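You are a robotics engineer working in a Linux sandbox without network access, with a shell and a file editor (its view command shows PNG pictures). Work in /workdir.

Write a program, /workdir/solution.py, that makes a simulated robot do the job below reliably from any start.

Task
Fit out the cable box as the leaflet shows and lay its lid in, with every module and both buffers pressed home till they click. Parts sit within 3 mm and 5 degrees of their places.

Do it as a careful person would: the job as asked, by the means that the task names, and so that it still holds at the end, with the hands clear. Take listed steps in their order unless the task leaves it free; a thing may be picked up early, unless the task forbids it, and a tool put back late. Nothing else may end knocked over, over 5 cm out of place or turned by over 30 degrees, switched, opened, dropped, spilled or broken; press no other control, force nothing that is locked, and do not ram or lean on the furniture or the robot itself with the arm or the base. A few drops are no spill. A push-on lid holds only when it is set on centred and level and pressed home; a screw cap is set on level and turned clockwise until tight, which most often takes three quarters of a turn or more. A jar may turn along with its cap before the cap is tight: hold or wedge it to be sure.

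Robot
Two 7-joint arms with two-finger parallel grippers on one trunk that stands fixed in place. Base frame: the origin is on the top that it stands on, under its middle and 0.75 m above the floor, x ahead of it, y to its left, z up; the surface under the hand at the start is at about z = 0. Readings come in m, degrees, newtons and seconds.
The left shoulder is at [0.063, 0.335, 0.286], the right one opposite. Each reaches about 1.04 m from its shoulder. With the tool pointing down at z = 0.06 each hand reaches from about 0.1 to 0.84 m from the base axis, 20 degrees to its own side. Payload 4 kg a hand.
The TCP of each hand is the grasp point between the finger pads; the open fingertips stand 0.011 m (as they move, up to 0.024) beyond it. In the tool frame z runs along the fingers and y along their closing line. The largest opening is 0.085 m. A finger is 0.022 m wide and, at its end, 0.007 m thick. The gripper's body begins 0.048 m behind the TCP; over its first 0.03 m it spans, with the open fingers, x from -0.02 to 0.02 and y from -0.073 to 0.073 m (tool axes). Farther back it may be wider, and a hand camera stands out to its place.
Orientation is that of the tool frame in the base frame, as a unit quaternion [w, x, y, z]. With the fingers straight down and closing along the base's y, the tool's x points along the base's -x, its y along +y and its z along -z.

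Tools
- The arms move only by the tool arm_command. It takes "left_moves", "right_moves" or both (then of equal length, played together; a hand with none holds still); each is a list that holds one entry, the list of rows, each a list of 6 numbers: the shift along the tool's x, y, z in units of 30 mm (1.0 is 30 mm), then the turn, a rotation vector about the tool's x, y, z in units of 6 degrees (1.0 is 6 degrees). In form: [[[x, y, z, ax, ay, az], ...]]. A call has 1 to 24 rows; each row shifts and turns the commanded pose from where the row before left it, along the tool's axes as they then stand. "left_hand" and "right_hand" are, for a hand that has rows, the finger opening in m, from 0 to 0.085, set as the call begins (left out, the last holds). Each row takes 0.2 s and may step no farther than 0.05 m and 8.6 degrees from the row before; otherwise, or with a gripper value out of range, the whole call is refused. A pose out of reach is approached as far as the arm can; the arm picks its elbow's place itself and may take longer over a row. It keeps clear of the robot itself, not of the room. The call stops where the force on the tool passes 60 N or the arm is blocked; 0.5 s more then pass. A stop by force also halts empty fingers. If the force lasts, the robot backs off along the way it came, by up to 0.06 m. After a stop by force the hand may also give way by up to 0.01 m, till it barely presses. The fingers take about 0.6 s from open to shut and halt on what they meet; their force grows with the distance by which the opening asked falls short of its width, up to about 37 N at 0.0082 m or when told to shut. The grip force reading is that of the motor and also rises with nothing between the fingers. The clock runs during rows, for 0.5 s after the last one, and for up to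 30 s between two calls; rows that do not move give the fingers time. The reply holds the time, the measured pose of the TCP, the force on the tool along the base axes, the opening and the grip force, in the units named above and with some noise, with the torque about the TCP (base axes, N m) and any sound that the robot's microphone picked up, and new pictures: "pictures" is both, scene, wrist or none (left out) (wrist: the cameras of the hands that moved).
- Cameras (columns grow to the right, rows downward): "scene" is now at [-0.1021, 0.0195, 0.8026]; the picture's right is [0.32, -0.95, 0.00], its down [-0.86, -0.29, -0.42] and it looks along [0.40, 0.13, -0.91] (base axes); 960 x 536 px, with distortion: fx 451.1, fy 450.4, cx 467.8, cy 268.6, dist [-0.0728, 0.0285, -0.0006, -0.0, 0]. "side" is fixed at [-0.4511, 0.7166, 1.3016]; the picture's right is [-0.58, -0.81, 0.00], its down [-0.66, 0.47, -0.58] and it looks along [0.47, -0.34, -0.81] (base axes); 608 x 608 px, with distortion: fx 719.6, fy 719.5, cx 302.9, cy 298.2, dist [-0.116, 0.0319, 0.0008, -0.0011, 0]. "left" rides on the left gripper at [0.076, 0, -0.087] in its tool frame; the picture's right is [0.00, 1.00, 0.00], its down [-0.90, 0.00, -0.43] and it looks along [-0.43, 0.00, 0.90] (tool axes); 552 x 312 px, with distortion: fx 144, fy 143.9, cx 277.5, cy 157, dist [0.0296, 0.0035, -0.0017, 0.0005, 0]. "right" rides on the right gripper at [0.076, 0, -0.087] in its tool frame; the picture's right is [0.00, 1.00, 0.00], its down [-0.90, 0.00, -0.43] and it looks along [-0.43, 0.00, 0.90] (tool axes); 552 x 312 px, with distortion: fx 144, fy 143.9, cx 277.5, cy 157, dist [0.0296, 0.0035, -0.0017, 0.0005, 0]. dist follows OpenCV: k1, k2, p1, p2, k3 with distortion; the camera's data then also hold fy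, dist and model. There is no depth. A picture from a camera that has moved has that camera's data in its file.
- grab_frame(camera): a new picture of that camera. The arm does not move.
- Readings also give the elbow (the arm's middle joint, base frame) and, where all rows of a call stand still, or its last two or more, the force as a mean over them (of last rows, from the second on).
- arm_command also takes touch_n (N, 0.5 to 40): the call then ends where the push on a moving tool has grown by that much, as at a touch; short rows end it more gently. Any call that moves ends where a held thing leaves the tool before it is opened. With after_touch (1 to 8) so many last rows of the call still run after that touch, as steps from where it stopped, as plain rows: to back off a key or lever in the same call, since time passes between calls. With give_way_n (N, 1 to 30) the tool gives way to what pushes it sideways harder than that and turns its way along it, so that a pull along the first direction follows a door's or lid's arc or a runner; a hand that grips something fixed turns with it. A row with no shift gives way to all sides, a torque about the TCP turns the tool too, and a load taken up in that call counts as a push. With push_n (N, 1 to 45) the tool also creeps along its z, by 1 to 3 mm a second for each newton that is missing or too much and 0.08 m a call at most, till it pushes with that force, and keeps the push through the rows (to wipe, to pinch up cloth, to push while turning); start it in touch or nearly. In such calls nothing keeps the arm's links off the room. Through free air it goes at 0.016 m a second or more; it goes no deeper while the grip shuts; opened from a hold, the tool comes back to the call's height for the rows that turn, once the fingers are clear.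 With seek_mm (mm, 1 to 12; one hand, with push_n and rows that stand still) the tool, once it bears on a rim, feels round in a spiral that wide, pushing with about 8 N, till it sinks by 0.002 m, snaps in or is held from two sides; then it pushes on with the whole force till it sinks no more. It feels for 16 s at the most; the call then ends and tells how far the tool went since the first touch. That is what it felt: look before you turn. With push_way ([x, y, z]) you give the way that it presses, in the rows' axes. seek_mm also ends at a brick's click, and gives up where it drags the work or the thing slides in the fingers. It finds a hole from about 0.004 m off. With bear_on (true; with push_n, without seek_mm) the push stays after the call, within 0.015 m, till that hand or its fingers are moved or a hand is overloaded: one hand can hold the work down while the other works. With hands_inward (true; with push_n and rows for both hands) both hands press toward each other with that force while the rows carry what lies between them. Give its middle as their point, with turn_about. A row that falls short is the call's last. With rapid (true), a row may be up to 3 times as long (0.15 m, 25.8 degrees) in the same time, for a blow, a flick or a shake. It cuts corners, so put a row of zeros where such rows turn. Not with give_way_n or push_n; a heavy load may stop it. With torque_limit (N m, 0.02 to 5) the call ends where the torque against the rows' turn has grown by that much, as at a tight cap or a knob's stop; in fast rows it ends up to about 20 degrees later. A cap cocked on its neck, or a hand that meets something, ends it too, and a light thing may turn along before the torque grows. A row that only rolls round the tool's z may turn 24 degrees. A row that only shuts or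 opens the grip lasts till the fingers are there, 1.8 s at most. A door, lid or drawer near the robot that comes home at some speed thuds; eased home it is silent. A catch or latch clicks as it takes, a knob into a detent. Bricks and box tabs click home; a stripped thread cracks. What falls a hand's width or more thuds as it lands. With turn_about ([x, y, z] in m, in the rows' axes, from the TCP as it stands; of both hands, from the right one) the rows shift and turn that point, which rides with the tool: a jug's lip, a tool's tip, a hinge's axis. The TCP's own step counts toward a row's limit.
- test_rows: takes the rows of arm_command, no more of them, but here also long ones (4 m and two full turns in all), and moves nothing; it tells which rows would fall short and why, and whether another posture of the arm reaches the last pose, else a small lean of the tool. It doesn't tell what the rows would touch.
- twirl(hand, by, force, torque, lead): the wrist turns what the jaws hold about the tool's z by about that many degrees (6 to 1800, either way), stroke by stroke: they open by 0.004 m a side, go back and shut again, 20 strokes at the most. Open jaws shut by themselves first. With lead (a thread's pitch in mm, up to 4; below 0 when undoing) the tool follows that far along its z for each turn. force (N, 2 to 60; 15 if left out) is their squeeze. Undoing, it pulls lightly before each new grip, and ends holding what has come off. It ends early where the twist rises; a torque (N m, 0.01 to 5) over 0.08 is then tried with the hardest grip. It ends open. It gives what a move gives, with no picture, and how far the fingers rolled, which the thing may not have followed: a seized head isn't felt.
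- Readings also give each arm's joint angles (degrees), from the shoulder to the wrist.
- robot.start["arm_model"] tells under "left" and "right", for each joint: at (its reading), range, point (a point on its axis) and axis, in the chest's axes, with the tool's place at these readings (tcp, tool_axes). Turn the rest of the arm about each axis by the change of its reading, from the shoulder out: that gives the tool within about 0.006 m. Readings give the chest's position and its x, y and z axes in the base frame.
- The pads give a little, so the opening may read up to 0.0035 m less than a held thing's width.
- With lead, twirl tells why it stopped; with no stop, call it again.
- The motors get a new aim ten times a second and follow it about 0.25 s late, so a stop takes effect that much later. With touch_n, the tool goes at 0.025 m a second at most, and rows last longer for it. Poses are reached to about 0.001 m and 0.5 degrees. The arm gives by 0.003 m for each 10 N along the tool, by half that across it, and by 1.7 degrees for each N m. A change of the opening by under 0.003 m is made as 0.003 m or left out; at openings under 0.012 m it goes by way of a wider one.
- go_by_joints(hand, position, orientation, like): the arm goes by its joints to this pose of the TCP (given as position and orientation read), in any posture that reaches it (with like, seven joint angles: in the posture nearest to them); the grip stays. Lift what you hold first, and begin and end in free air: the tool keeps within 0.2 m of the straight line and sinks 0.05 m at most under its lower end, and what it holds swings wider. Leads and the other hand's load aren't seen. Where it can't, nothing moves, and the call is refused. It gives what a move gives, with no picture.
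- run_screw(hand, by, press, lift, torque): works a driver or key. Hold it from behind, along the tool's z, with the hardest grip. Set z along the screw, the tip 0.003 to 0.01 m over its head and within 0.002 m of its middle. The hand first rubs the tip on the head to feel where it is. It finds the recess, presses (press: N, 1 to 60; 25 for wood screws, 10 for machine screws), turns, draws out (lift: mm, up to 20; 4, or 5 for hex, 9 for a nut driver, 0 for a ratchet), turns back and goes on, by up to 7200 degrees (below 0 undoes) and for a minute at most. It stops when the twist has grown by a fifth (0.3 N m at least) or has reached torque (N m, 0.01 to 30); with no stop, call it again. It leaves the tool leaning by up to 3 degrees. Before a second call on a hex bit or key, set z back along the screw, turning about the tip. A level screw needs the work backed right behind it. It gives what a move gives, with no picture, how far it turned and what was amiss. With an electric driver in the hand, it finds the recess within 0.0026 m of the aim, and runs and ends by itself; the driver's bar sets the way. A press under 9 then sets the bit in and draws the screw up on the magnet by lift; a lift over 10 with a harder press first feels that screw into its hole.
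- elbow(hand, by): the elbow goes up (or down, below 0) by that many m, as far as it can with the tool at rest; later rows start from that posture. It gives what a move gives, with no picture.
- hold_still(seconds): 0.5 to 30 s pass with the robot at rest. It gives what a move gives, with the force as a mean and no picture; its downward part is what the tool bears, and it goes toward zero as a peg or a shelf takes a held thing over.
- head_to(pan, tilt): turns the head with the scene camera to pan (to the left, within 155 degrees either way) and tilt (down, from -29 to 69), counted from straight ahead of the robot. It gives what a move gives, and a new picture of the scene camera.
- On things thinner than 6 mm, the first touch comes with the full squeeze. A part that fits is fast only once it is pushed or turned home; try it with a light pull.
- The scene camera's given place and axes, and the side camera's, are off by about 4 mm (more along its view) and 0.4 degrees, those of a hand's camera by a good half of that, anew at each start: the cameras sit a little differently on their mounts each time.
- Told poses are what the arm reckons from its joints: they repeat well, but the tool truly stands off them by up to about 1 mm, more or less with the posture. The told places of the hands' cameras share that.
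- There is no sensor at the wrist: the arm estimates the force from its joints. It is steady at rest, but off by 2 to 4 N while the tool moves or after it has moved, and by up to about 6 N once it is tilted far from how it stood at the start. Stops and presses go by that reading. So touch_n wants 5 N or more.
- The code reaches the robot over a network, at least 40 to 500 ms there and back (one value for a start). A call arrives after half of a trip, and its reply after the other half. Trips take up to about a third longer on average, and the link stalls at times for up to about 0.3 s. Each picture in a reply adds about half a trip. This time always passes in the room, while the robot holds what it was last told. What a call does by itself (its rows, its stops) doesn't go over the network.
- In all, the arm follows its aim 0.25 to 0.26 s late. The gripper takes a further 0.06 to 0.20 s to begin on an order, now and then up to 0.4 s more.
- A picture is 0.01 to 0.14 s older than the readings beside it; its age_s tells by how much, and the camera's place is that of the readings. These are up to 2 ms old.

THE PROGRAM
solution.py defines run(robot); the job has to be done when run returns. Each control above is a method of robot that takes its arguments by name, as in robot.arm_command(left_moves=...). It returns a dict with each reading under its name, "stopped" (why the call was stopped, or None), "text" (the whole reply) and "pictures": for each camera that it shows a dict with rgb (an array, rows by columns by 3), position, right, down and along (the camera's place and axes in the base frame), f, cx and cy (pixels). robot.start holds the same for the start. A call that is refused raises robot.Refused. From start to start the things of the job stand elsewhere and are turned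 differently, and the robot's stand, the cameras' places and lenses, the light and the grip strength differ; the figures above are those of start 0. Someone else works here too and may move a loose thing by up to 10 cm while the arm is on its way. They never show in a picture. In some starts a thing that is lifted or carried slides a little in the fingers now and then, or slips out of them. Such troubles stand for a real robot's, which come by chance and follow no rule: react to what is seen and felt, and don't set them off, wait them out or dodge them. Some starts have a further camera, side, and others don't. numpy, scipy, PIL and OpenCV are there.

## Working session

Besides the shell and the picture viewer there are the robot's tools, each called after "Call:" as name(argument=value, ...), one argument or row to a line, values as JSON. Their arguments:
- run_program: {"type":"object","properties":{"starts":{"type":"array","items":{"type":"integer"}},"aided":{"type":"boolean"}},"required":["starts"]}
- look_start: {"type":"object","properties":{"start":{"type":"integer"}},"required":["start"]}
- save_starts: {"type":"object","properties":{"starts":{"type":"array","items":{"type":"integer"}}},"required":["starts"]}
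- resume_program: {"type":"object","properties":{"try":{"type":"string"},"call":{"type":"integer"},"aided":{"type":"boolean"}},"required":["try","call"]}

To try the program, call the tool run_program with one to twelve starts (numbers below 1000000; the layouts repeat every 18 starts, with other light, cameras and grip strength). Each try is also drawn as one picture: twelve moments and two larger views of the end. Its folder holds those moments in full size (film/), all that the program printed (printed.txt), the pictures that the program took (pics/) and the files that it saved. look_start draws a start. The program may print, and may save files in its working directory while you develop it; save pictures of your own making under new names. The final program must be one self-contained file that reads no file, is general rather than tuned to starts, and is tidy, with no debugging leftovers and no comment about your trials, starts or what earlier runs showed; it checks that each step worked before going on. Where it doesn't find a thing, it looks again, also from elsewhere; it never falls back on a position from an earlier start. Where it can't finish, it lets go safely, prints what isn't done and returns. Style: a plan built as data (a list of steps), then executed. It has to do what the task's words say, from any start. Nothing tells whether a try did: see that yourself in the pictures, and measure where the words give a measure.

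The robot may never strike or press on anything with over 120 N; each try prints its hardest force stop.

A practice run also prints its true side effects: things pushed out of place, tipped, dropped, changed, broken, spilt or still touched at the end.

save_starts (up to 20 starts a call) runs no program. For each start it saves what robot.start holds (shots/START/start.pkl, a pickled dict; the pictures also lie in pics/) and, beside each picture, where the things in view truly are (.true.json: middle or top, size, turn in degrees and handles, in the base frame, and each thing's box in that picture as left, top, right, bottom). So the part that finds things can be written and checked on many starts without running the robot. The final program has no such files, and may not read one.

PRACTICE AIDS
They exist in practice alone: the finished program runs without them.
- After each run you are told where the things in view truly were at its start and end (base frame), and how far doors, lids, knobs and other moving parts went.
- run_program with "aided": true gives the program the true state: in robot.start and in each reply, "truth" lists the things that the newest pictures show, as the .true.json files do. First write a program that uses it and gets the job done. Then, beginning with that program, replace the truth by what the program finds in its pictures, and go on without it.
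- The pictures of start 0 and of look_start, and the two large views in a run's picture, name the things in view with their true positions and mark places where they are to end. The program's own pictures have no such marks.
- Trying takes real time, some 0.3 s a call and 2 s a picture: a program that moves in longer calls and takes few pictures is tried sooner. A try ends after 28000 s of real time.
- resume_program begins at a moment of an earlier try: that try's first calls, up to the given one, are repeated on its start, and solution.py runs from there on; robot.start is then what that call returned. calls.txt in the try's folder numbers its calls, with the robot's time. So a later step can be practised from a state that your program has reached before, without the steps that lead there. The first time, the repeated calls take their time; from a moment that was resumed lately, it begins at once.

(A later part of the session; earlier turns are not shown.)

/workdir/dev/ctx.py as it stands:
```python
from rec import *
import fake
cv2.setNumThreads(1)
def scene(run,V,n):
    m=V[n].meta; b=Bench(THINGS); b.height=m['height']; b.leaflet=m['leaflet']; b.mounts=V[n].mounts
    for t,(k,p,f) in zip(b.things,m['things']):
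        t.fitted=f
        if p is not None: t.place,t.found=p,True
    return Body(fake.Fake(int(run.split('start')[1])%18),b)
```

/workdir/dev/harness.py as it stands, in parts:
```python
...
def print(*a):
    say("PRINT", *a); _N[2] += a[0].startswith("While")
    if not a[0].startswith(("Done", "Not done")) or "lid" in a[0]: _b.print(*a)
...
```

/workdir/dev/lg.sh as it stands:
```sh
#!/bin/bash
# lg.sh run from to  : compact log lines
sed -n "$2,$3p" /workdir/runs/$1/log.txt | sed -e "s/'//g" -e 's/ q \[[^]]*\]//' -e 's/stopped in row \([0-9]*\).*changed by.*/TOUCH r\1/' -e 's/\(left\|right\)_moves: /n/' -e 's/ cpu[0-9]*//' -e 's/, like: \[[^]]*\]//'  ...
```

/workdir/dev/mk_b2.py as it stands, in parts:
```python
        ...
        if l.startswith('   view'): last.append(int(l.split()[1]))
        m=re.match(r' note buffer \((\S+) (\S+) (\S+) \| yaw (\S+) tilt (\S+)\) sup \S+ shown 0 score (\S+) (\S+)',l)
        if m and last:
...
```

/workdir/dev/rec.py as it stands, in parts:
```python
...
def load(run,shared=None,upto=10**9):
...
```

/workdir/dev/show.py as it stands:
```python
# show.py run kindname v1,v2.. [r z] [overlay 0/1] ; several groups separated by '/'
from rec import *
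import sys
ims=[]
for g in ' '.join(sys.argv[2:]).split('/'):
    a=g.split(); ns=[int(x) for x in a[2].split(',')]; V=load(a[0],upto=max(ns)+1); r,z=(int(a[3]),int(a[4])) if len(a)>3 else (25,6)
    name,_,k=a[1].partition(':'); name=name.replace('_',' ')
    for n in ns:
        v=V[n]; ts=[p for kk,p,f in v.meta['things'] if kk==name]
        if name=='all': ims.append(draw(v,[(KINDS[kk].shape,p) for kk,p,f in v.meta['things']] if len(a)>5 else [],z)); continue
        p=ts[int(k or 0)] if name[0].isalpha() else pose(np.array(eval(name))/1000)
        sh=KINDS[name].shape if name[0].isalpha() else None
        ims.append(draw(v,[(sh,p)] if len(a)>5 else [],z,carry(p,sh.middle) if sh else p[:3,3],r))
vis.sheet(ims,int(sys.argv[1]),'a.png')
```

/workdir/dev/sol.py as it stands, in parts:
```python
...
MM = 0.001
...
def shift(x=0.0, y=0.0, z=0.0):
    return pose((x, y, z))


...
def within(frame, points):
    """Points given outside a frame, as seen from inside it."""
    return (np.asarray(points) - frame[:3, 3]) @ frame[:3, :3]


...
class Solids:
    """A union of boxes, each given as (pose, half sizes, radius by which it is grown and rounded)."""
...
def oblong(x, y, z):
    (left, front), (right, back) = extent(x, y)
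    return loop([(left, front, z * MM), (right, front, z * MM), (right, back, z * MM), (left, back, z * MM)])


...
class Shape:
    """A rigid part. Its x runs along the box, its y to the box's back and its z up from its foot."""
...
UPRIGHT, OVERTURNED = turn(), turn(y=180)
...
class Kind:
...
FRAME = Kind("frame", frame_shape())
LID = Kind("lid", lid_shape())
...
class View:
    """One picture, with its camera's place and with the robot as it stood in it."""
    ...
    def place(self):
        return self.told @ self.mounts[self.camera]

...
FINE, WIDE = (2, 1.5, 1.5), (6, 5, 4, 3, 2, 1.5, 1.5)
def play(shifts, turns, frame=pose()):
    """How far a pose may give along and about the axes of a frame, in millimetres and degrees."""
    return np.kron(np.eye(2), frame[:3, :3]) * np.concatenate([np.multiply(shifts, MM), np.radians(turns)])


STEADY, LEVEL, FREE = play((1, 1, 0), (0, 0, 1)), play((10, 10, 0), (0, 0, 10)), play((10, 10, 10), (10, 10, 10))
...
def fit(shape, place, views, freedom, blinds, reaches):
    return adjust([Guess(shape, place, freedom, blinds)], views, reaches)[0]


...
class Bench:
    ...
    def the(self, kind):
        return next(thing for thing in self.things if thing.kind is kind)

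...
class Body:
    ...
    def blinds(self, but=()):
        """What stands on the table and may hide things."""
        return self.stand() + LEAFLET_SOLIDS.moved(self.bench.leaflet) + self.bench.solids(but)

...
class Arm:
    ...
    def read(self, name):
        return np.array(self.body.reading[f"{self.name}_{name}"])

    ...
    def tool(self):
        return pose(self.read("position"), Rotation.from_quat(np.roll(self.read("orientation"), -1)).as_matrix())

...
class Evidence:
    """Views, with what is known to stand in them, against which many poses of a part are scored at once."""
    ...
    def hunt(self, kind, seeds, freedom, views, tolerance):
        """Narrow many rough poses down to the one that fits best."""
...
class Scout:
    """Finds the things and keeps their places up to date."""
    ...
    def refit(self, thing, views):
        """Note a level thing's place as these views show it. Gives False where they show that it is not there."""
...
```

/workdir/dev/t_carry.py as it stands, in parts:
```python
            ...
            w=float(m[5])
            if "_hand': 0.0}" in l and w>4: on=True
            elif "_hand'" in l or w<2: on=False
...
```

View /workdir/dev/a.png

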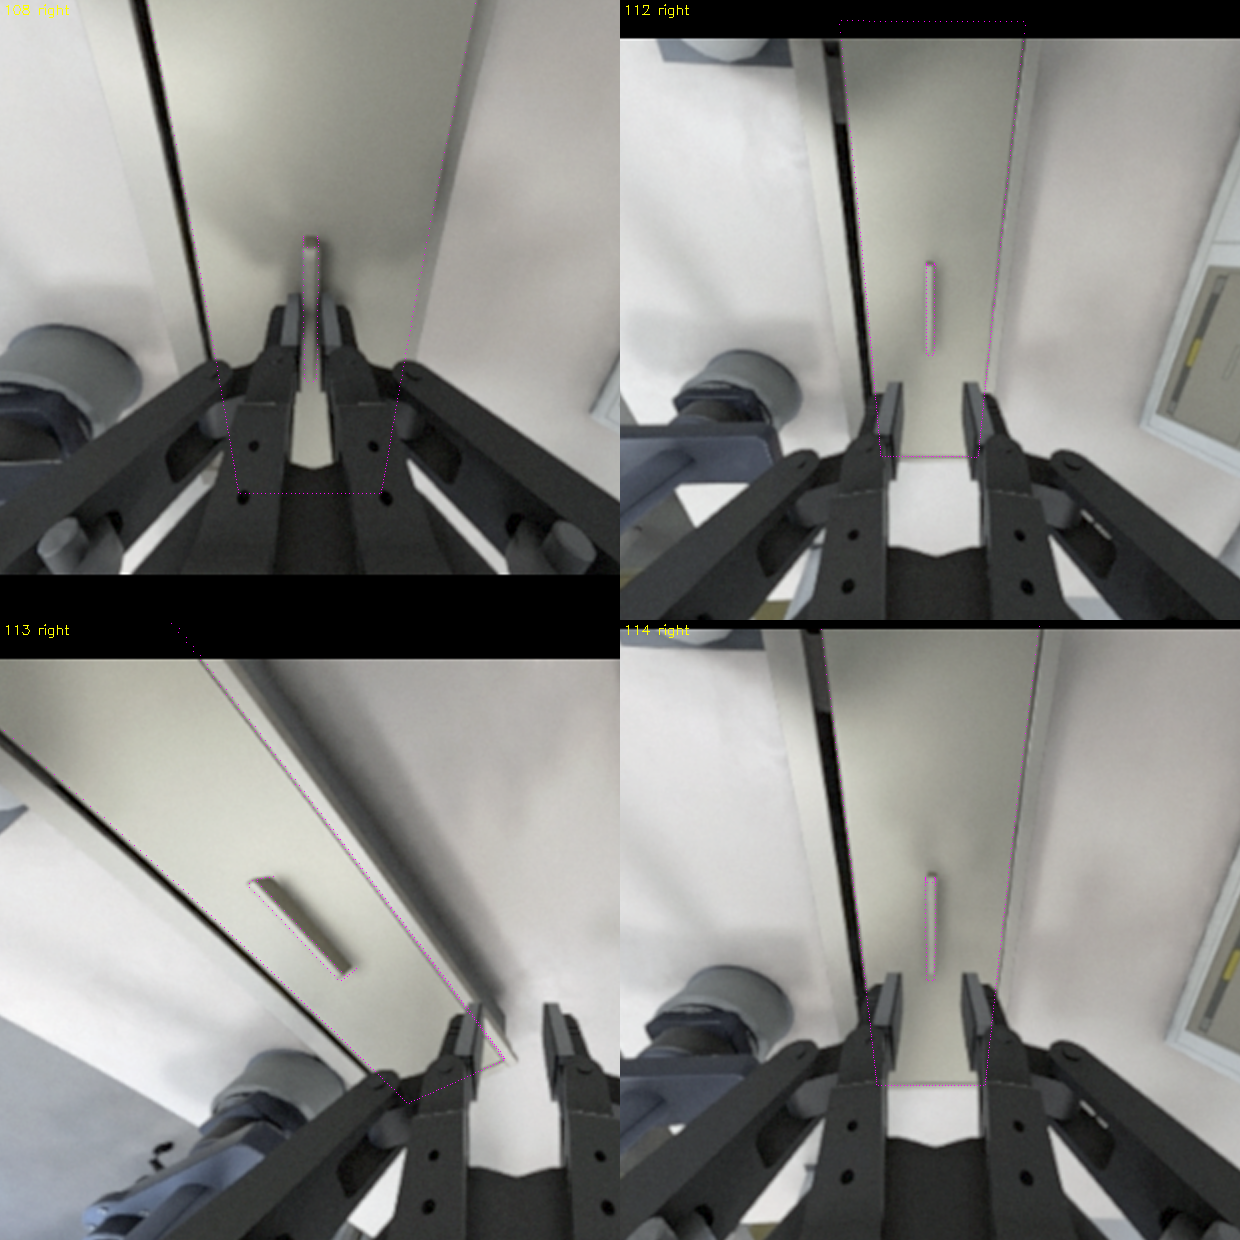

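```bash
cd /workdir && dev/lg.sh 025_start57 392 432 150 | grep -v "go_"; dev/lg.sh 025_start57 555 586 150 | grep -E "touch_n: [24]|misfit|left_hand|right_hand"; grep -B12 "While trying to shift" runs/025_start57/log.txt | grep -E "note|view|boxshift" | cut -c1-130
```

```text
c259 t795 arm {n3, touch_n: 6} (223.0 -139.3 57.1 -48.1 15.2) F [2.4, 0.1, -1.9] w44.9
c260 t798 arm {n16, touch_n: 6} (224.0 -138.7 50.9 -48.0 15.3) F [1.3, 2.1, -0.9] w44.9  TOUCH r8
c261 t799 arm {n12, touch_n: 6} (224.0 -138.7 50.9 -48.0 15.3) F [1.6, 1.3, -0.8] w44.9  TOUCH r4
c262 t804 arm {n23, touch_n: 25} (223.9 -138.6 39.6 -48.2 15.3) F [2.9, 0.8, 3.8] w44.9  TOUCH r18
c263 t806 arm {n23, touch_n: 40} (224.2 -138.6 39.4 -48.3 15.1) F [2.4, 3.3, 2.8] w44.9  TOUCH r8
entered True [ 0.9  0.7 -0.1]
c264 t807 arm {n1, right_hand: 0.057} (223.4 -138.4 38.2 -48.3 15.1) F [2.9, 0.3, 0.5] w57.2
c265 t809 arm {n4} (223.1 -138.1 63.0 -48.3 15.0) F [1.8, 1.4, -2.0] w57.2
c266 t811 arm {n5} (222.5 -138.3 121.2 -48.4 15.2) F [0.3, 2.0, -2.8] w57.2
misfit socket aside 1.1 high -0.1 askew 0.3
c267 t812 arm {n1, pictures: wrist} (222.3 -138.5 120.9 -48.5 15.2) F [0.3, 2.1, -2.7] w57.2 v62
note box (217.2 -149.2 -9.3 -48.6 0.0) sup 0.87 shown 337 score 0.00 ok
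c269 t816 arm {n1, pictures: wrist} (222.2 -148.0 82.9 -119.8 20.0) F [-0.2, 2.1, -1.0] w57.2 v63
c271 t820 arm {n1, pictures: wrist} (219.2 -137.4 83.0 -210.0 19.9) F [0.6, 1.5, -0.2] w57.2 v64
note box (216.9 -149.3 -9.3 -48.5 0.0) sup 0.76 shown 1007 score 0.00 ok
note socket (226.2 -141.0 5.4 -228.5 2.2) sup 0.85 shown 141 score 0.57 ok
misfit socket aside 0.5 high 6.8 askew 2.2
c272 t824 arm {n1, left_hand: 0.033} (91.7 205.3 1277.0 14.9 28.1) F [2.8, -3.1, -0.2] w32.8
c278 t840 arm {n14, touch_n: 6} (226.4 -143.9 69.0 -228.2 2.1) F [-0.5, -1.5, 1.6] w32.4
c279 t843 arm {n17, touch_n: 6} (226.0 -143.5 61.9 -228.2 2.2) F [-1.3, -0.5, 1.7] w32.4  TOUCH r9
c280 t844 arm {n12, touch_n: 6} (226.0 -143.7 61.9 -228.2 2.2) F [-2.2, -1.4, 1.2] w32.8  TOUCH r4
c281 t848 arm {n23, touch_n: 25} (225.8 -144.5 61.1 -228.2 2.3) F [0.2, -1.3, 3.3] w32.4  TOUCH r14
c282 t852 arm {n23, touch_n: 40} (225.9 -143.6 59.4 -228.3 3.0) F [-1.1, 2.1, 8.7] w34.1  TOUCH r14
c283 t857 arm {n23} (227.1 -146.3 28.9 -228.7 1.2) F [-2.5, 2.4, 7.2] w87.6 [heard: snap] stopped in row 22 (left hand): the force on the tool passed 
c284 t859 arm {n8} (228.5 -147.0 73.6 -228.7 1.4) F [2.2, -1.0, -1.1] w33.1
c285 t861 arm {n6} (226.5 -143.7 135.9 -228.2 2.3) F [0.2, -1.7, -0.3] w33.1
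PRINT Done: click a socket into bay 3.
STEP click the charger into bay 4 call 285
c288 t867 arm {n1, pictures: wrist} (134.1 -214.7 53.7 90.0 19.9) F [-1.2, -1.9, 0.6] w33.1

c372 t1060 arm {n23, touch_n: 40} (304.1 -229.7 40.0 -228.2 30.9) F [0.7, 2.1, 7.0] w45.2  TOUCH r9
c373 t1062 arm {n1, right_hand: 0.065} (304.1 -229.8 39.9 -228.3 30.9) F [0.7, 2.0, 2.2] w65.3
misfit data module aside 0.4 high 2.4 askew 1.1
misfit data module aside 0.4 high 7.0 askew 1.7
c381 t1078 arm {n1, left_hand: 0.033} (91.3 205.2 1276.6 15.1 28.3) F [5.2, -2.6, 0.6] w31.6
c390 t1103 arm {n23, touch_n: 25} (298.1 -225.4 60.8 -228.3 1.7) F [0.4, -1.4, 3.4] w31.6  TOUCH r16
c391 t1107 arm {n23, touch_n: 40} (298.9 -227.6 56.4 -228.5 2.0) F [0.5, -1.3, 1.0] w34.5 [heard: snap] stopped in row 13 (left hand): the force on th
 boxshift (220.4 -152.7 -9.3 | yaw -45.8 tilt 0.0) 32.7s
   view 24 left
 note box (203.5 -134.1 -9.3 | yaw -45.8 tilt 0.0) sup 0.18 shown 376 score 0.00 REJECTED
```

```bash
cd /workdir && for f in runs/0{22,23,24,25}_*/log.txt; do echo $(echo $f | sed 's/runs\/0//;s/_start/./;s/\/log.txt//') $(awk '/^STEP click/{printf " |"} /^STEP/{c=($0~/click/)} c&&/touch_n.: 25/{printf " a"} c&&/touch_n.: 40/{printf "b"} c&&/moves.: 23}/{printf "C"} /heard: .*(snap|click)/{printf "!"} /passed its limit/{match($0,/at [0-9]* N/); printf "(%s)",substr($0,RSTART+3,RLENGTH-5)}' $f); done | cut -c1-170
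```

```text
22.19 |! a |! a |! a |! a | a! | ab! | ab!
22.20 | ab! | a! | a! | ab! | ab!(60) | a! | a!
22.21 | a! | ab! | a! | a! | a! | ab! |! a
22.22 | a! | ab! | a! | ab! | a! | ab! | ab!
22.25 | ab! | ab! | ab! | ab! | ab! | ab! | a!
22.26 | a! | a! | a! | a! | a! | ab! | ab!
22.28 | a! | a! | a! | a! | a! | a! | a!
22.30 | a! | a! | a! | a! | a! | a! | ab abC!(66)
23.41 | ab! | ab! | ab! | ab! | ab!
23.42 |! a | a! | a! | a! | a! |
23.47 |
23.49 | a! | a! | a! | a! | a! | ab! | ab!
23.50 | a! | ab! | ab! | ab! | ab! |! a | a!
23.51 | a! | a! | a! | ab! | a! | ab! | ab!
23.52 | a! | a! |! a |! a | a! | a! |! a
24.39 | a! | a! | a! | a! | ab a!
24.45 | a! | a! |! a | ab ab ab ab ab ab a! | a! |
24.53 | ab! | ab! | ab! | ab! | ab! | a! | a!
24.59 | a! | ab! | ab! | ab! | a! |! a |! a
24.60 | a! | a! | a! | ab! | a! | ab! | ab!
24.65 | ab! | ab! | ab! | ab! | ab! | ab! | ab!
25.54 | a! | a! | a! |! a | a! |! a | ab!
25.55 | a! | a! | a! | a! | a! |! a |! a
25.56 |! a | a! | a! |! a |! a |! a | a!
25.57 | ab ab! | ab ab! | ab abC!(72) | ab ab! | ab ab!(60) |! a |! ab!
25.58 | ab a! | ab! | ab!(60) | ab! | ab a!(60)
25.63 |! a | a! |! a |! a |! a |! a |! a
```

```bash
cd /workdir/dev && grep -n "MODULE" ../src/*.py | grep -v "Kind(" | cut -c1-160; grep -E "^ cal|note box" ../runs/025_start57/log.txt | head -12 | cut -c1-170; OMP_NUM_THREADS=1 python show.py 2 025_start57 all 24,27 0 1 1
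```

```text
../src/25_shapes.py:208:MODULE, QUARTER = module_shape(), turn(z=90)
 note box (204.2 -136.6 -13.0 | yaw -46.0 tilt 0.0) sup 0.67 shown 1844 score 0.49 ok
 cal h -12.4 {'right': [0.65, -0.71, 0.62, -0.13, -0.11, -0.46], 'left': [1.45, 1.87, 0.31, -0.17, 0.02, -0.29]}
 cal h -11.7 {'right': [1.35, 0.61, 0.65, -0.06, -0.11, -0.22], 'left': [1.8, 2.53, -0.06, -0.0, 0.02, -0.33]}
 cal h -10.4 {'right': [0.9, 1.14, -0.0, -0.07, -0.01, -0.16], 'left': [1.33, 3.25, -1.09, 0.05, 0.07, -0.28]}
 cal h -9.3 {'right': [0.88, 1.33, -0.89, -0.12, -0.03, -0.16], 'left': [1.66, 3.43, -1.96, 0.01, 0.03, -0.33]}
 note box (203.5 -134.1 -9.3 | yaw -45.8 tilt 0.0) sup 0.18 shown 376 score 0.00 REJECTED
 note box (203.3 -134.6 -9.3 | yaw -44.1 tilt 0.0) sup 0.16 shown 909 score 0.15 REJECTED
 note box (169.5 -149.4 -9.3 | yaw -47.2 tilt 0.0) sup 0.84 shown 2930 score 0.65 ok
 note box (169.7 -149.7 -9.3 | yaw -47.1 tilt 0.0) sup 0.88 shown 1221 score 0.70 ok
 note box (170.0 -149.3 -9.3 | yaw -47.3 tilt 0.0) sup 0.94 shown 378 score 0.00 ok
 note box (216.6 -148.3 -9.3 | yaw -48.7 tilt 0.0) sup 0.90 shown 888 score 0.70 ok
 note box (217.2 -149.1 -9.3 | yaw -48.5 tilt 0.0) sup 0.96 shown 178 score 0.00 ok
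```

View /workdir/dev/a.png

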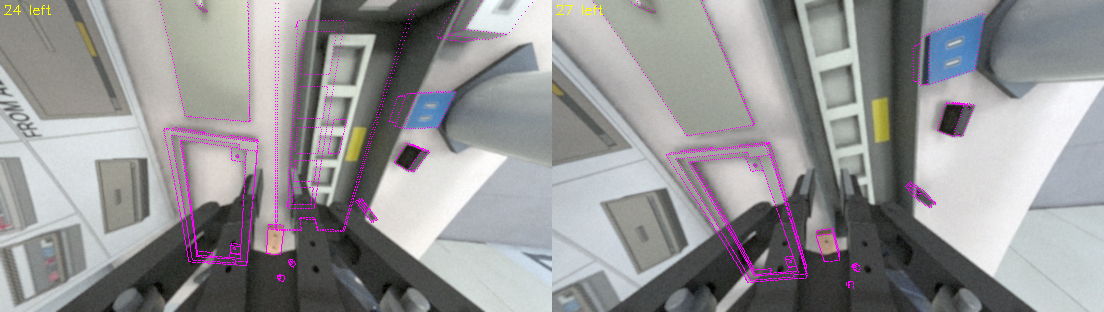

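```bash
cd /workdir && cat src/62_search.py | sed -n '1,259p'
```

```text
# ---------------------------------------------------------------- finding things in views

OVERLAP = 8 * MM
# In different lights: how bright a buffer's side is against the table, and how much brighter its top.
BUFFER_LIGHTS = ((0.85, 0.35), (0.7, 0.2), (0.7, 0.08))


def tinted(colour, tints):
    """From 0 to 1, how well tints, the logarithms of colours over the table's, go with a colour's name."""
    red, green, blue = np.moveaxis(tints, -1, 0)
    if colour == "red":
        return ramp(red - green, 0.35, 0.6)
    if colour == "blue":
        return ramp(blue - red, 0.35, 0.6)
    if colour == "wood":
        return ramp(red - blue, 0.2, 0.35) * ramp(red - green, 0.55, 0.4)
    plain = ramp(np.abs(red - blue), 0.45, 0.3)
    return plain * ramp(green, *{"black": (-0.4, -0.85), "pale": (-1.6, -1.2), "white": (-0.95, -0.6)}[colour])


def standing_out(values, reach):
    """By how much each cell of a map exceeds its surroundings, where it is not part of a line or a border."""
    sides = [ndimage.shift(values, spoke[:2] * reach, order=0, mode="nearest") for spoke in spokes(24)]
    return values - np.minimum(sides[:12], sides[12:]).max(0)


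def buffer_shades(axes, points, sight):
    """How bright a buffer and its shadow look past points round its middle, in each light and for each of its axes."""
    axes = axes[:, None].astype("f")
    offsets = points.astype("f") + axes * 9 * MM
    rise, along = axes @ sight.astype("f") + 1e-6, np.einsum("nij,nij->ni", offsets, axes)
    across, run = offsets - along[..., None] * axes, sight.astype("f") - rise[..., None] * axes
    pace = (run ** 2).sum(2) + 1e-6
    passing = -np.einsum("nij,nij->ni", across, run) / pace
    miss = np.einsum("nij,nij->ni", across, across) - passing ** 2 * pace
    offsets -= axes * 12 * MM
    ground = offsets - sight.astype("f") * (offsets[..., 2:] + 6 * MM) / np.float32(sight[2])
    shadows = 1 - 0.4 * np.minimum((7.5 * MM) ** 2 / np.einsum("nij,nij->ni", ground, ground), 1)
    nearest, shades = np.full(shadows.shape, np.inf, "f"), shadows
    for (radius, (low, high)), light in zip(BUFFER_DRUMS, (0.95, 1)):
        chord = np.sqrt(np.maximum((radius * MM) ** 2 - miss, 0) / pace)
        middle, span = ((low + high) / 2 * MM - along) / rise, (high - low) / 2 * MM / np.abs(rise)
        enter = np.maximum(passing - chord, middle - span)
        hit = enter < np.minimum(np.minimum(passing + chord, middle + span), nearest)
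        upward = np.where(enter > middle - span, (across[..., 2] + enter * run[..., 2]) / (radius * MM),
                          -np.sign(rise) * axes[..., 2])
        shades = np.where(hit, [light * (side + gain * np.clip(upward, -1, 1)) for side, gain in BUFFER_LIGHTS], shades)
        nearest = np.where(hit, enter, nearest)
    return np.log(shades)


def strewn(shape, place, scatter, blinds, table):
    """Random poses in which a shape that drops from about a place first meets something other than the table."""
    random, count, middle = np.random.default_rng(0), int(scatter / MM * 1500), carry(place, shape.middle)
    seeds = np.tile(place, (count, 1, 1))
    if len(shape.rests) > 1:
        seeds[:, :3, :3] = spins((0, 0, 1), random.uniform(0, 2 * np.pi, count)) @ random.choice(shape.rests, count)[:, :3, :3]
    tumbles = random.normal(0, 0.25, (count, 3)) * random.choice((0.1, 1), (count, 1))
    seeds[:, :3, :3] = Rotation.from_rotvec(tumbles).as_matrix() @ seeds[:, :3, :3]
    seeds[:, :3, 3] = random.normal(middle, scatter * random.choice((0.2, 1, 1), (count, 1))) - seeds[:, :3, :3] @ shape.middle
    chart, sky = Chart(pose(middle), (-0.3, 0.3), (-0.3, 0.3), 2 * MM), middle + (0, 0, 99)
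    relief = sky[2] - (sky[2] - table) * np.minimum(blinds.reach(sky, chart.points(table) - sky), 1)
    points = shape.sketch[0][:80, 0].astype("f") @ seeds[:, :3, :3].transpose(0, 2, 1).astype("f") + seeds[:, None, :3, 3].astype("f")
    columns, rows = np.clip((points[..., :2] - middle[:2] + 0.3) / chart.cell + 0.5, 0, len(relief) - 1).astype(int).T
    lifts = (relief[rows, columns].T - points[..., 2]).max(1)
    lifts -= random.uniform(0, 0.6 * min(shape.radius, 0.03), count) * random.choice((0, 0, 1), count)
    seeds[:, 2, 3] += lifts
    return seeds[(lifts + points[..., 2].min(1) > table + 1.5 * MM) & (seeds[:, 2, 3] < table + 0.12)]


class Evidence:
    """Views, with what is known to stand in them, against which many poses of a part are scored at once."""

    def __init__(self, bench, views, blinds):
        self.bench, self.blinds, self.depths, self.tints = bench, blinds, {}, {}
        table = bench.chart(0.015, 0.03).points(bench.height)
        for view in views:
            self.depths[view] = np.minimum(view.robot_depths, view.depths(blinds) + 2 * MM)
            bare = table[view.sees(table, self.depths[view])]
            if len(bare) > 5:
                shades = view.shades()
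                self.tints[view] = shades - np.percentile(sample(shades, view.pixels(bare)), 60, axis=0).astype("f")
        self.views = list(self.tints)

    def nearest(self, point, count):
        """The views that show a point most finely."""
        points = point + CORNERS * 8 * MM
        shares = {view: view.sees(points, self.depths[view]).mean() for view in self.views}
        return sorted((view for view in self.views if shares[view] >= 0.5),
                      key=lambda view: view.grain(point) / shares[view])[:count]

    def laid(self, chart, height, read):
        """The mean over the views of what `read` makes of their tints, laid on a chart at a height over the table."""
        points, total, weight = chart.points(self.bench.height + height), 0, 0.3
        for view in self.views:
            pixels = view.pixels(points)
            seen = view.sees(points, self.depths[view], pixels)
            if seen.any():
                share = seen * np.minimum(2.5 * MM / view.grain(points), 1) ** 2
                total, weight = total + share * read(sample(self.tints[view], pixels), seen), weight + share
        return total / weight + np.zeros(points.shape[:2])

    def faint(self, kind, place):
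        """Whether this is a buffer on the pale table, where its edges hardly show."""
        return kind is BUFFER and abs(kind.shape.solids.bottoms(place) - self.bench.height) < MM

    def likeness(self, places, view):
        """How well a view agrees with the shades of a buffer on the table, in each of many poses."""
        def detail(patches):
            return (patches - ndimage.gaussian_filter(patches, 2, axes=(1, 2))).reshape(len(patches), -1)

        middles = places[:, :3, 3] + places[:, :3, :3] @ BUFFER.shape.middle
        middles, rows = np.unique(middles.round(5), axis=0, return_inverse=True)
        axes, columns = np.unique(places[:, :3, 2].round(3), axis=0, return_inverse=True)
        sight, steps = unit(middles.mean(0) - view.eye), np.arange(-14, 15) * MM
        side = unit(np.cross(sight, view.place[:3, 1]))
        patch = steps[:, None, None] * side + steps[:, None] * np.cross(sight, side)
        points, whole = middles[:, None, None] + patch, np.exp(-(np.hypot(steps[:, None], steps) / (13 * MM)) ** 4)
        pixels = view.pixels(points)
        windows = (whole * view.sees(points, self.depths[view] + 4 * MM, pixels)).reshape(len(middles), -1)
        seen = sample(self.tints[view], pixels, cv2.INTER_CUBIC).mean(3)
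        seen = unit(windows * detail(np.maximum(seen, np.median(seen) - 0.6)))
        drawn = buffer_shades(axes, patch.reshape(-1, 3), sight).reshape(-1, *whole.shape)
        drawn = detail(ndimage.gaussian_filter(drawn, view.grain(middles[0]) / MM, axes=(1, 2))).T
        matches = (seen * windows) @ drawn / np.sqrt(windows ** 2 @ drawn ** 2 + 1e-9)
        matches = matches.reshape(len(middles), -1, len(axes)).max(1)
        return matches[rows, columns] * ramp(windows.sum(1) / whole.sum(), 0, 0.7)[rows]

    def scores(self, kind, places, views, tolerance):
        """From 0 to 1, how well the views bear out each pose, by edges within a tolerance and by colour."""
        if self.faint(kind, places[0]):
            return np.maximum(np.mean([self.likeness(places, view) for view in views], 0), 0) ** 1.5
        edges, sights, showing = kind.shape.sketch
        usable = np.flatnonzero(showing.mean(0) > 0.02)[:36 if tolerance > 3 * MM else 180]
        axes, origins = places[:, :3, :3].transpose(0, 2, 1), places[:, None, :3, 3]
        points, ways = edges[usable, 0] @ axes + origins, edges[usable, 1] @ axes * MM
        skin = (0.75 * edges[:20, 0] + 0.25 * kind.shape.middle) @ axes + origins
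        total = 0
        for view in views:
            grain = view.grain(origins[0, 0])
            blur = max(tolerance / grain - 0.5, 0.1)
            field = cv2.GaussianBlur(view.ridges, (0, 0), blur) * np.float32(np.hypot(1, blur))
            eyes = ((view.eye - origins) @ places[:, :3, :3])[:, 0] - kind.shape.middle
            pixels = view.pixels(points)
            along = as_complex(view.pixels(points + ways) - pixels)
            lengths = np.abs(along) * showing[(eyes @ sights.T).argmax(1)][:, usable]
            shown = lengths * view.sees(points, self.depths[view] + 4 * MM, pixels)
            match = (as_complex(sample(field, pixels)) * along.conj() / (along + 1e-6)).real
            score = (shown * np.clip(match, -0.3, 1)).sum(1) / (0.7 * shown.sum(1) + 0.3 * lengths.sum(1) + 1e-6)
            if kind.colour:
                pixels = view.pixels(skin)
                seen = view.sees(skin, self.depths[view], pixels)
                agreeing = (seen * tinted(kind.colour, sample(self.tints[view], pixels))).sum(1) / (seen.sum(1) + 0.5)
                score = score * (0.2 + 0.8 * agreeing ** 2)
            total = total + score
        return total / len(views)

    def marked(self, kind, place):
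        """How well the views show the marks that tell a part's pose from its twin."""
        if kind is GROMMET:
            points, total = carry(place, kind.marks), 0
            for view in self.views:
                hidden = kind.shape.solids.hide(within(place, view.eye), kind.marks) | ~view.sees(points, self.depths[view])
                pale, dark = sample(self.tints[view], view.pixels(points)).mean(2).T
                total += np.clip(pale - dark - 0.1, -0.2, 0.2) @ ~hidden.any(1)
            return total
        sightings = [Sighting(shape, place, view, self.blinds) for view in self.views
                     for shape in (kind.shape, Shape(kind.shape.solids, kind.marks))]
        measures = [sighting.measure(place, 2) for sighting in sightings if len(sighting.edges) > 3]
        return sum(np.mean(clear * np.exp(-(misses / 0.7) ** 2)) for _, _, misses, _, clear in measures)

    def hunt(self, kind, seeds, freedom, views, tolerance):
        """Narrow many rough poses down to the one that fits best."""
        random = np.random.default_rng(0)
        shape, places = kind.shape, np.array(seeds)
        free = np.abs(freedom).sum(1) > 0
        while True:
            scores = self.scores(kind, places, views, tolerance)
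            places = places[np.argsort(-scores)[:8 * free.sum()]]
            if tolerance < min(MM, shape.radius / 30):
                break
            tolerance *= 0.65 if free.sum() < 6 else 0.8
            copies = np.repeat(places, 4 * free.sum(), 0)
            changes = random.normal(size=(len(copies), 6)) * free * tolerance
            middles = copies[:, :3, :3] @ shape.middle + copies[:, :3, 3] + changes[:, :3]
            copies[:, :3, :3] = Rotation.from_rotvec(changes[:, 3:] / shape.radius).as_matrix() @ copies[:, :3, :3]
            copies[:, :3, 3] = middles - copies[:, :3, :3] @ shape.middle
            places = np.concatenate([places, copies])
        guess = (Guess(shape, places[0], freedom, self.blinds, scores.max()) if self.faint(kind, places[0])
                 else fit(shape, places[0], views, freedom, self.blinds, FINE))
        cores = carry(guess.place, shape.solids.balls[shape.solids.balls[:, 3] > 0, :3])
        overlap = -self.blinds.gaps(carry(guess.place, shape.edges[:, 0])).min()
        if overlap < min(OVERLAP, shape.radius / 3) and np.mean(self.blinds.gaps(cores) < 0) < 0.45:
            guess.score = np.sqrt(max(self.scores(kind, guess.place[None], views, MM)[0], 0) * guess.support)
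        return guess

    def resting(self, kind, spot):
        """The best pose, if any view shows the spot, of a small part that lies about there on whichever face."""
        views = self.nearest(spot, 3)
        if not views:
            return []
        step, reach = kind.shape.radius / 4.5, 6 if kind is BUFFER else 2
        seeds = np.array([pose((spot[0] + x * step, spot[1] + y * step, self.bench.height)) @ turn(z=yaw)
                          for x, y in itertools.product(range(-reach, reach + 1), repeat=2) for yaw in range(0, 360, 15)])
        guesses = [self.hunt(kind, seeds @ rest, LEVEL, views, 0.6 * step) for rest in kind.shape.rests]
        return [max(guesses, key=lambda guess: guess.score)]

    def fallen(self, kind, place, scatter):
        """The best poses, each at another spot, of a part that has dropped from about a place onto other things."""
        shape, middle = kind.shape, carry(place, kind.shape.middle)
        seeds = strewn(shape, place, scatter, self.blinds, self.bench.height)
        views = self.nearest(np.append(middle[:2], self.bench.height + 0.06), 4)
        if not views or not len(seeds):
            return []
        tolerance, guesses = np.clip(shape.radius / 8, 3.1 * MM, 9 * MM), []
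        scores = np.concatenate([self.scores(kind, some, views, tolerance) for some in np.array_split(seeds, 1 + len(seeds) // 5000)])
        middles = seeds[:, :3, :3] @ shape.middle + seeds[:, :3, 3]
        while len(guesses) < 5 and scores.max() > 0:
            near = np.linalg.norm(middles - middles[scores.argmax()], axis=1) < 3.5 * tolerance
            guesses.append(self.hunt(kind, seeds[near], FREE, views, tolerance))
            scores[near] = 0
        return guesses

    def spots(self, kind):
        """Places on the table where a small part of this kind may lie, the likeliest first."""
        def cue(tints, seen):
            grey = tints.mean(2)
            if kind.colour == "pale":
                return ramp(np.maximum(ndimage.white_tophat(grey, 7), ndimage.black_tophat(grey, 7)), 0.03, 0.2)
            if kind.colour == "white":
                return ramp(ndimage.morphological_gradient(grey, 5), 0.08, 0.35)
            return tinted(kind.colour, tints)

        chart, size = self.bench.chart(3 * MM, 0.01), kind.shape.radius / (3 * MM)
        height = carry(kind.shape.rests[0], kind.shape.middle)[2] * 1.3
        points = chart.points(self.bench.height + height)
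        cues = self.laid(chart, height, cue) * (self.blinds.gaps(points - (0, 0, height / 2)) > height / 2 + 2 * MM)
        blobs = standing_out(cv2.GaussianBlur(cues, (0, 0), size / 4), 1.2 * size + 3)
        peaks = (blobs == ndimage.maximum_filter(blobs, int(2 * size) + 3)) & (blobs > 0.08)
        return points[peaks][np.argsort(-blobs[peaks])]

    def large(self, kind, freedom, height=0.0):
        """The best level pose of the box, the frame or the lid at a height over the table."""
        chart, edges = self.bench.chart(4 * MM), kind.shape.edges
        edges = edges[(np.abs(edges[:, 1, 2]) < 0.5) & kind.shape.showing(np.array([0, 0, 9]), edges)]
        levels = np.round(edges[:, 0, 2] / 0.02)
        layers, vacant = [], self.blinds.gaps(chart.points(self.bench.height + 10 * MM)) > 7.5 * MM
        for level in np.unique(levels):
            points, ways, _ = edges[levels == level].transpose(1, 0, 2)
            field = self.laid(chart, height + points[:, 2].mean(), lambda tints, seen: as_complex(ridges(tints, seen)))
            layers.append((ndimage.gaussian_filter(field * vacant, 0.7), points, as_complex(ways) ** 2))
        found = [raised(place, self.bench.height + height) for place in chart.sweep(layers, 2, 3)]
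        reverse = next(place for place in found if place[:3, 0] @ found[0][:3, 0] < -0.98)
        guesses = []
        for place in (found[0], found[0] @ turn(z=180), reverse):
            points = carry(place, edges[:, 0])
            views = sorted(self.views, key=lambda view: -view.sees(points).mean() / view.grain(place[:3, 3]))
            guesses.append(self.hunt(kind, [place] * 40, freedom, views[:5], 6 * MM))
        return max(guesses, key=lambda guess: guess.support)
```

```bash
cd /workdir/dev && cat > t_lid.py <<'E'
from ctx import *
import sys,os,re
cache='/tmp/lids.pkl'
def pack(v): return {**v.__dict__,'mounts':dict(v.mounts),'robot':v.robot.parts}
def unpack(vd):
    v=View.__new__(View); v.__dict__.update(vd); v.robot=Solids(vd['robot']); v.mounts=defaultdict(pose,v.mounts); return v
if not os.path.exists(cache):
    C=[]
    for d in sorted(glob.glob('/workdir/runs/02[2-5]_start*')):
        run=os.path.basename(d); L=open(d+'/log.txt').read()
        if 'STEP lay the lid' not in L or 'misfit lid' not in L: continue
        L=L[L.index('STEP lay the lid'):]; ns=[int(x) for x in re.findall(r'view (\d+)',L)]
        pre=[int(x) for x in re.findall(r'view (\d+)',L[:L.index('entered')])]
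        V=load(run); held=[n for n in pre if V[n].meta['holds']]
        after=[n for n in ns if n>held[-1] and not V[n].meta['holds']][:3]
        grp={'table':pre[:2],'hover':[held[0]-1],'held':held[-len(held)//2:],'laid':after[1:3]}
        C.append((run,{k:[pack(V[n]) for n in g] for k,g in grp.items()}))
    pickle.dump(C,open(cache,'wb'))
C=pickle.load(open(cache,'rb'))
old=LID.shape
def variant(thin,rep_):
    e=old.edges; ends=np.abs(e[:,0,0])>.1589; handle=(np.abs(e[:,0,1])<.004)&(np.abs(e[:,0,0])<.036)
    h=np.vstack([e[handle],np.array(oblong(35,3,3.01),float)])
    return Kind('lid',Shape(old.solids,np.vstack([e[~ends&~handle],e[ends][::thin]]+[h]*rep_),rests=[UPRIGHT],symmetry=2))
KS=[LID,variant(4,1),variant(4,3),variant(1000,2)]
for run,G in C:
    o=[]
    for g,vs in G.items():
        vs=[unpack(v) for v in vs]; body=scene(run,vs,len(vs)-1); b=body.bench; lid=b.the(LID); bl=body.blinds([lid]); r=[]
        if g=='laid':
            fr=b.the(FRAME); Scout(body).refit(fr,vs); ref=fr.place@shift(0,.01,.018); bl=body.blinds([lid])
        else: ref=lid.place
        for K in KS:
            if g in('table','laid'): ev=Evidence(b,vs,bl); q=ev.hunt(K,[lid.place]*24,LEVEL,ev.views,3*MM)
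            elif g=='hover': q=fit(K.shape,ref,vs,LEVEL,bl,WIDE)
            else: q=fit(K.shape,ref,vs,play((2,.7,.2),(2,2,.5),ref),bl,(3,)+FINE)
            if g=='table' and K is LID: ref=q.place
            r.append(within(ref,q.place[:3,3])[0]*1e3)
        o.append(g+' '+' '.join('%4.1f'%x for x in r))
    print(run[1:].replace('_start','.'),' | '.join(o),flush=True)
E
time OMP_NUM_THREADS=1 python t_lid.py 2>&1 | cut -c1-150
```

```text
22.19 table  0.0  0.0 -0.0 -0.2 | hover -0.1  0.2  0.2  0.2 | held -0.3 -0.4 -0.5 -0.5 | laid -0.1  1.6  0.2  0.4
22.20 table  0.0  0.1  0.1  0.2 | hover  0.4  0.4  0.5  0.6 | held  0.1 -0.1 -0.1 -0.2 | laid  0.1  0.1 -1.7  1.5
22.21 table  0.0 -0.1 -0.1 -0.2 | hover -1.7 -1.6 -1.5 -1.4 | held -0.5 -0.1 -0.0 -0.0 | laid -0.6 -1.1 -2.4 -2.8
22.22 table  0.0  0.0  0.0  0.1 | hover -0.3 -0.3 -0.1  0.3 | held -0.8 -0.9 -1.3 -1.3 | laid  0.4  0.4  0.5  0.7
22.25 table  0.0 -0.0 -0.1 -0.1 | hover -0.9 -1.0 -1.0 -1.0 | held  0.3 -0.1 -0.1 -0.2 | laid -0.2  0.3  1.1 -1.3
22.26 table  0.0  0.2  0.2  0.3 | hover  0.9  0.8  0.9  0.9 | held -0.7 -0.8 -0.9 -0.8 | laid  3.2  3.2  3.2  2.1
22.28 table  0.0  0.0  0.0 -0.0 | hover  0.5 -0.0  0.1  0.2 | held -0.2 -0.6 -0.3 -0.3 | laid -0.3  1.7 -0.8 -1.0
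22.30 table  0.0 -0.0 -0.0  3.7 | hover -0.2 -0.5 -0.6 -0.6 | held -0.2  0.1  0.3  0.5 | laid  1.2  1.2  1.2  0.4
23.49 table  0.0 -0.0 -0.3 -0.4 | hover  0.5  0.6  0.6  0.6 | held  1.3  1.3  1.3  1.2 | laid -2.2 -1.1 -0.9 -0.9
23.51 table  0.0 -0.2 -0.3 -0.6 | hover -0.7  0.9 -0.6 -0.5 | held  0.3  0.6  1.3  1.3 | laid -1.2 -0.4 -1.2 -1.2
23.52 table  0.0  0.2  0.4  0.7 | hover -0.2 -0.4 -0.6 -0.9 | held -0.9 -0.2 -0.0  0.2 | laid -0.1 -0.3  0.0 -0.1
24.53 table  0.0  0.0  0.1  0.2 | hover  0.7  0.7  0.7  0.7 | held -0.0  0.0  0.0  0.1 | laid  1.5  0.0 -0.2 -0.2
24.59 table  0.0  0.0  0.0  0.1 | hover  0.3  0.2  4.0  0.3 | held  0.3  0.4  0.5  0.6 | laid -0.4 -0.2 -0.2 -0.2
24.60 table  0.0  0.0 -0.0  0.1 | hover  0.5  0.5  4.0  3.9 | held -0.9 -0.9 -1.0 -1.0 | laid  0.4  2.0 -0.9 -0.9
24.65 table  0.0  0.1  0.3  0.4 | hover  0.2  0.2 -2.2 -1.0 | held  0.4  0.6  0.7  0.7 | laid -2.7  0.8  1.2 -0.3
25.54 table  0.0  0.1  0.1  0.2 | hover -0.6  0.4  0.4  0.5 | held  0.1  0.1  0.1  0.1 | laid  3.2 -0.9 -0.9 -0.9
25.55 table  0.0  0.2  0.3  0.8 | hover -0.6 -1.0 -1.1 -1.1 | held -0.7 -0.4 -0.3 -0.3 | laid  0.6  0.8  1.1  1.3
25.56 table  0.0 -0.0  0.0  0.1 | hover  0.4  0.4  0.5  0.5 | held -0.3 -0.3 -0.3 -0.3 | laid -2.7  0.9 -1.2 -0.5
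25.57 table  0.0 -0.1 -0.3 -0.3 | hover -1.1 -1.1 -4.6 -1.1 | held -0.2 -0.4 -0.5 -0.5 | laid  2.3  2.4  2.5  2.5
25.63 table  0.0  0.0  0.0  0.1 | hover -0.3 -0.2 -0.2 -0.2 | held -0.0  0.0 -0.0 -0.0 | laid -0.2  1.2  0.8 -0.8
real	0m23.917s
user	0m21.595s
sys	0m1.570s
```

```bash
cd /workdir/dev && cat > t_x.py <<'E'
from ctx import *
import re
def unpack(vd):
    v=View.__new__(View); v.__dict__.update(vd); v.robot=Solids(vd['robot']); v.mounts=defaultdict(pose,v.mounts); return v
C=pickle.load(open('/tmp/lids.pkl','rb')); R=[]
for run,G in C:
    L=open(f'/workdir/runs/{run}/log.txt').read(); L=L[L.index('STEP lay the lid'):]; i=L.index("_hand': 0.0}")
    x,y,z,yaw=map(float,re.findall(r'note lid \((\S+) (\S+) (\S+) \| yaw (\S+)',L[:i])[-1]); X,Y,Z,Yaw=map(float,re.search(r'\((\S+) (\S+) (\S+) \| yaw (\S+)',L[i:]).groups())
    tx=-np.array([np.cos(np.radians(Yaw)),np.sin(np.radians(Yaw))]); pred=np.array([x-X,y-Y])@tx
    vs=[unpack(v) for v in G['held']]; body=scene(run,vs,len(vs)-1); lid=body.bench.the(LID); tool=vs[0].meta['tools'][vs[0].camera]
    q=fit(LID.shape,lid.place,vs,play((2,.7,.2),(2,2,.5),lid.place),body.blinds([lid]),(3,)+FINE)
    R.append((pred,(q.place[:3,3]-tool[:3,3])@tool[:3,0]*1e3,np.degrees(np.arccos(-tool[2,2])),'seek' in L[:L.index('entered')]))
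R=np.array(R); R=R[R[:,2]<3]; print(R.round(1).T); print(np.corrcoef(R[:,0],R[:,1])[0,1], R[:,1].std(), (R[:,1]-R[:,0]).std())
E
OMP_NUM_THREADS=1 python t_x.py; sed -n 1,30p ../src/10_geometry.py
```

```text
[[ 0.3 -0.1  0.3 -0.3 -0.5  0.7 -0.8 -0.4 -0.2  0.3 -0.2  0.7 -0.7  0.4
  -0.4 -0.2 -0.1]
 [-0.1  0.7  0.3 -0.7  0.1  0.3 -1.6 -0.3  1.1  0.  -0.1  1.2 -0.4 -0.2
  -0.4 -0.2 -0. ]
 [ 0.1  1.2  0.6  0.5  0.2  0.7  0.5  0.1  0.4  0.2  0.1  0.1  0.1  0.4
   0.3  0.2  0.3]
 [ 0.   1.   0.   1.   1.   0.   1.   0.   0.   0.   0.   0.   0.   0.
   0.   0.   0. ]]
0.5930562876288253 0.6278041826934211 0.5101170605187255
"""Fit out the cable box as its leaflet shows and lay the lid in.

Lengths are in metres and angles in degrees; tables of sizes are written in millimetres.
A pose is a 4 x 4 matrix in the robot's base frame.
"""
import itertools
from collections import defaultdict
from contextlib import contextmanager, suppress
from dataclasses import dataclass, field
from functools import cache, cached_property

import cv2
import numpy as np
from scipy import fft, ndimage
from scipy.sparse.csgraph import dijkstra
from scipy.spatial import KDTree
from scipy.spatial.transform import Rotation

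MM = 0.001
HANDS = ("left", "right")


class Trouble(Exception):
    """A piece of work did not go as planned."""


# ---------------------------------------------------------------- poses

def pose(place=(0, 0, 0), axes=None):
    matrix = np.eye(4)
```

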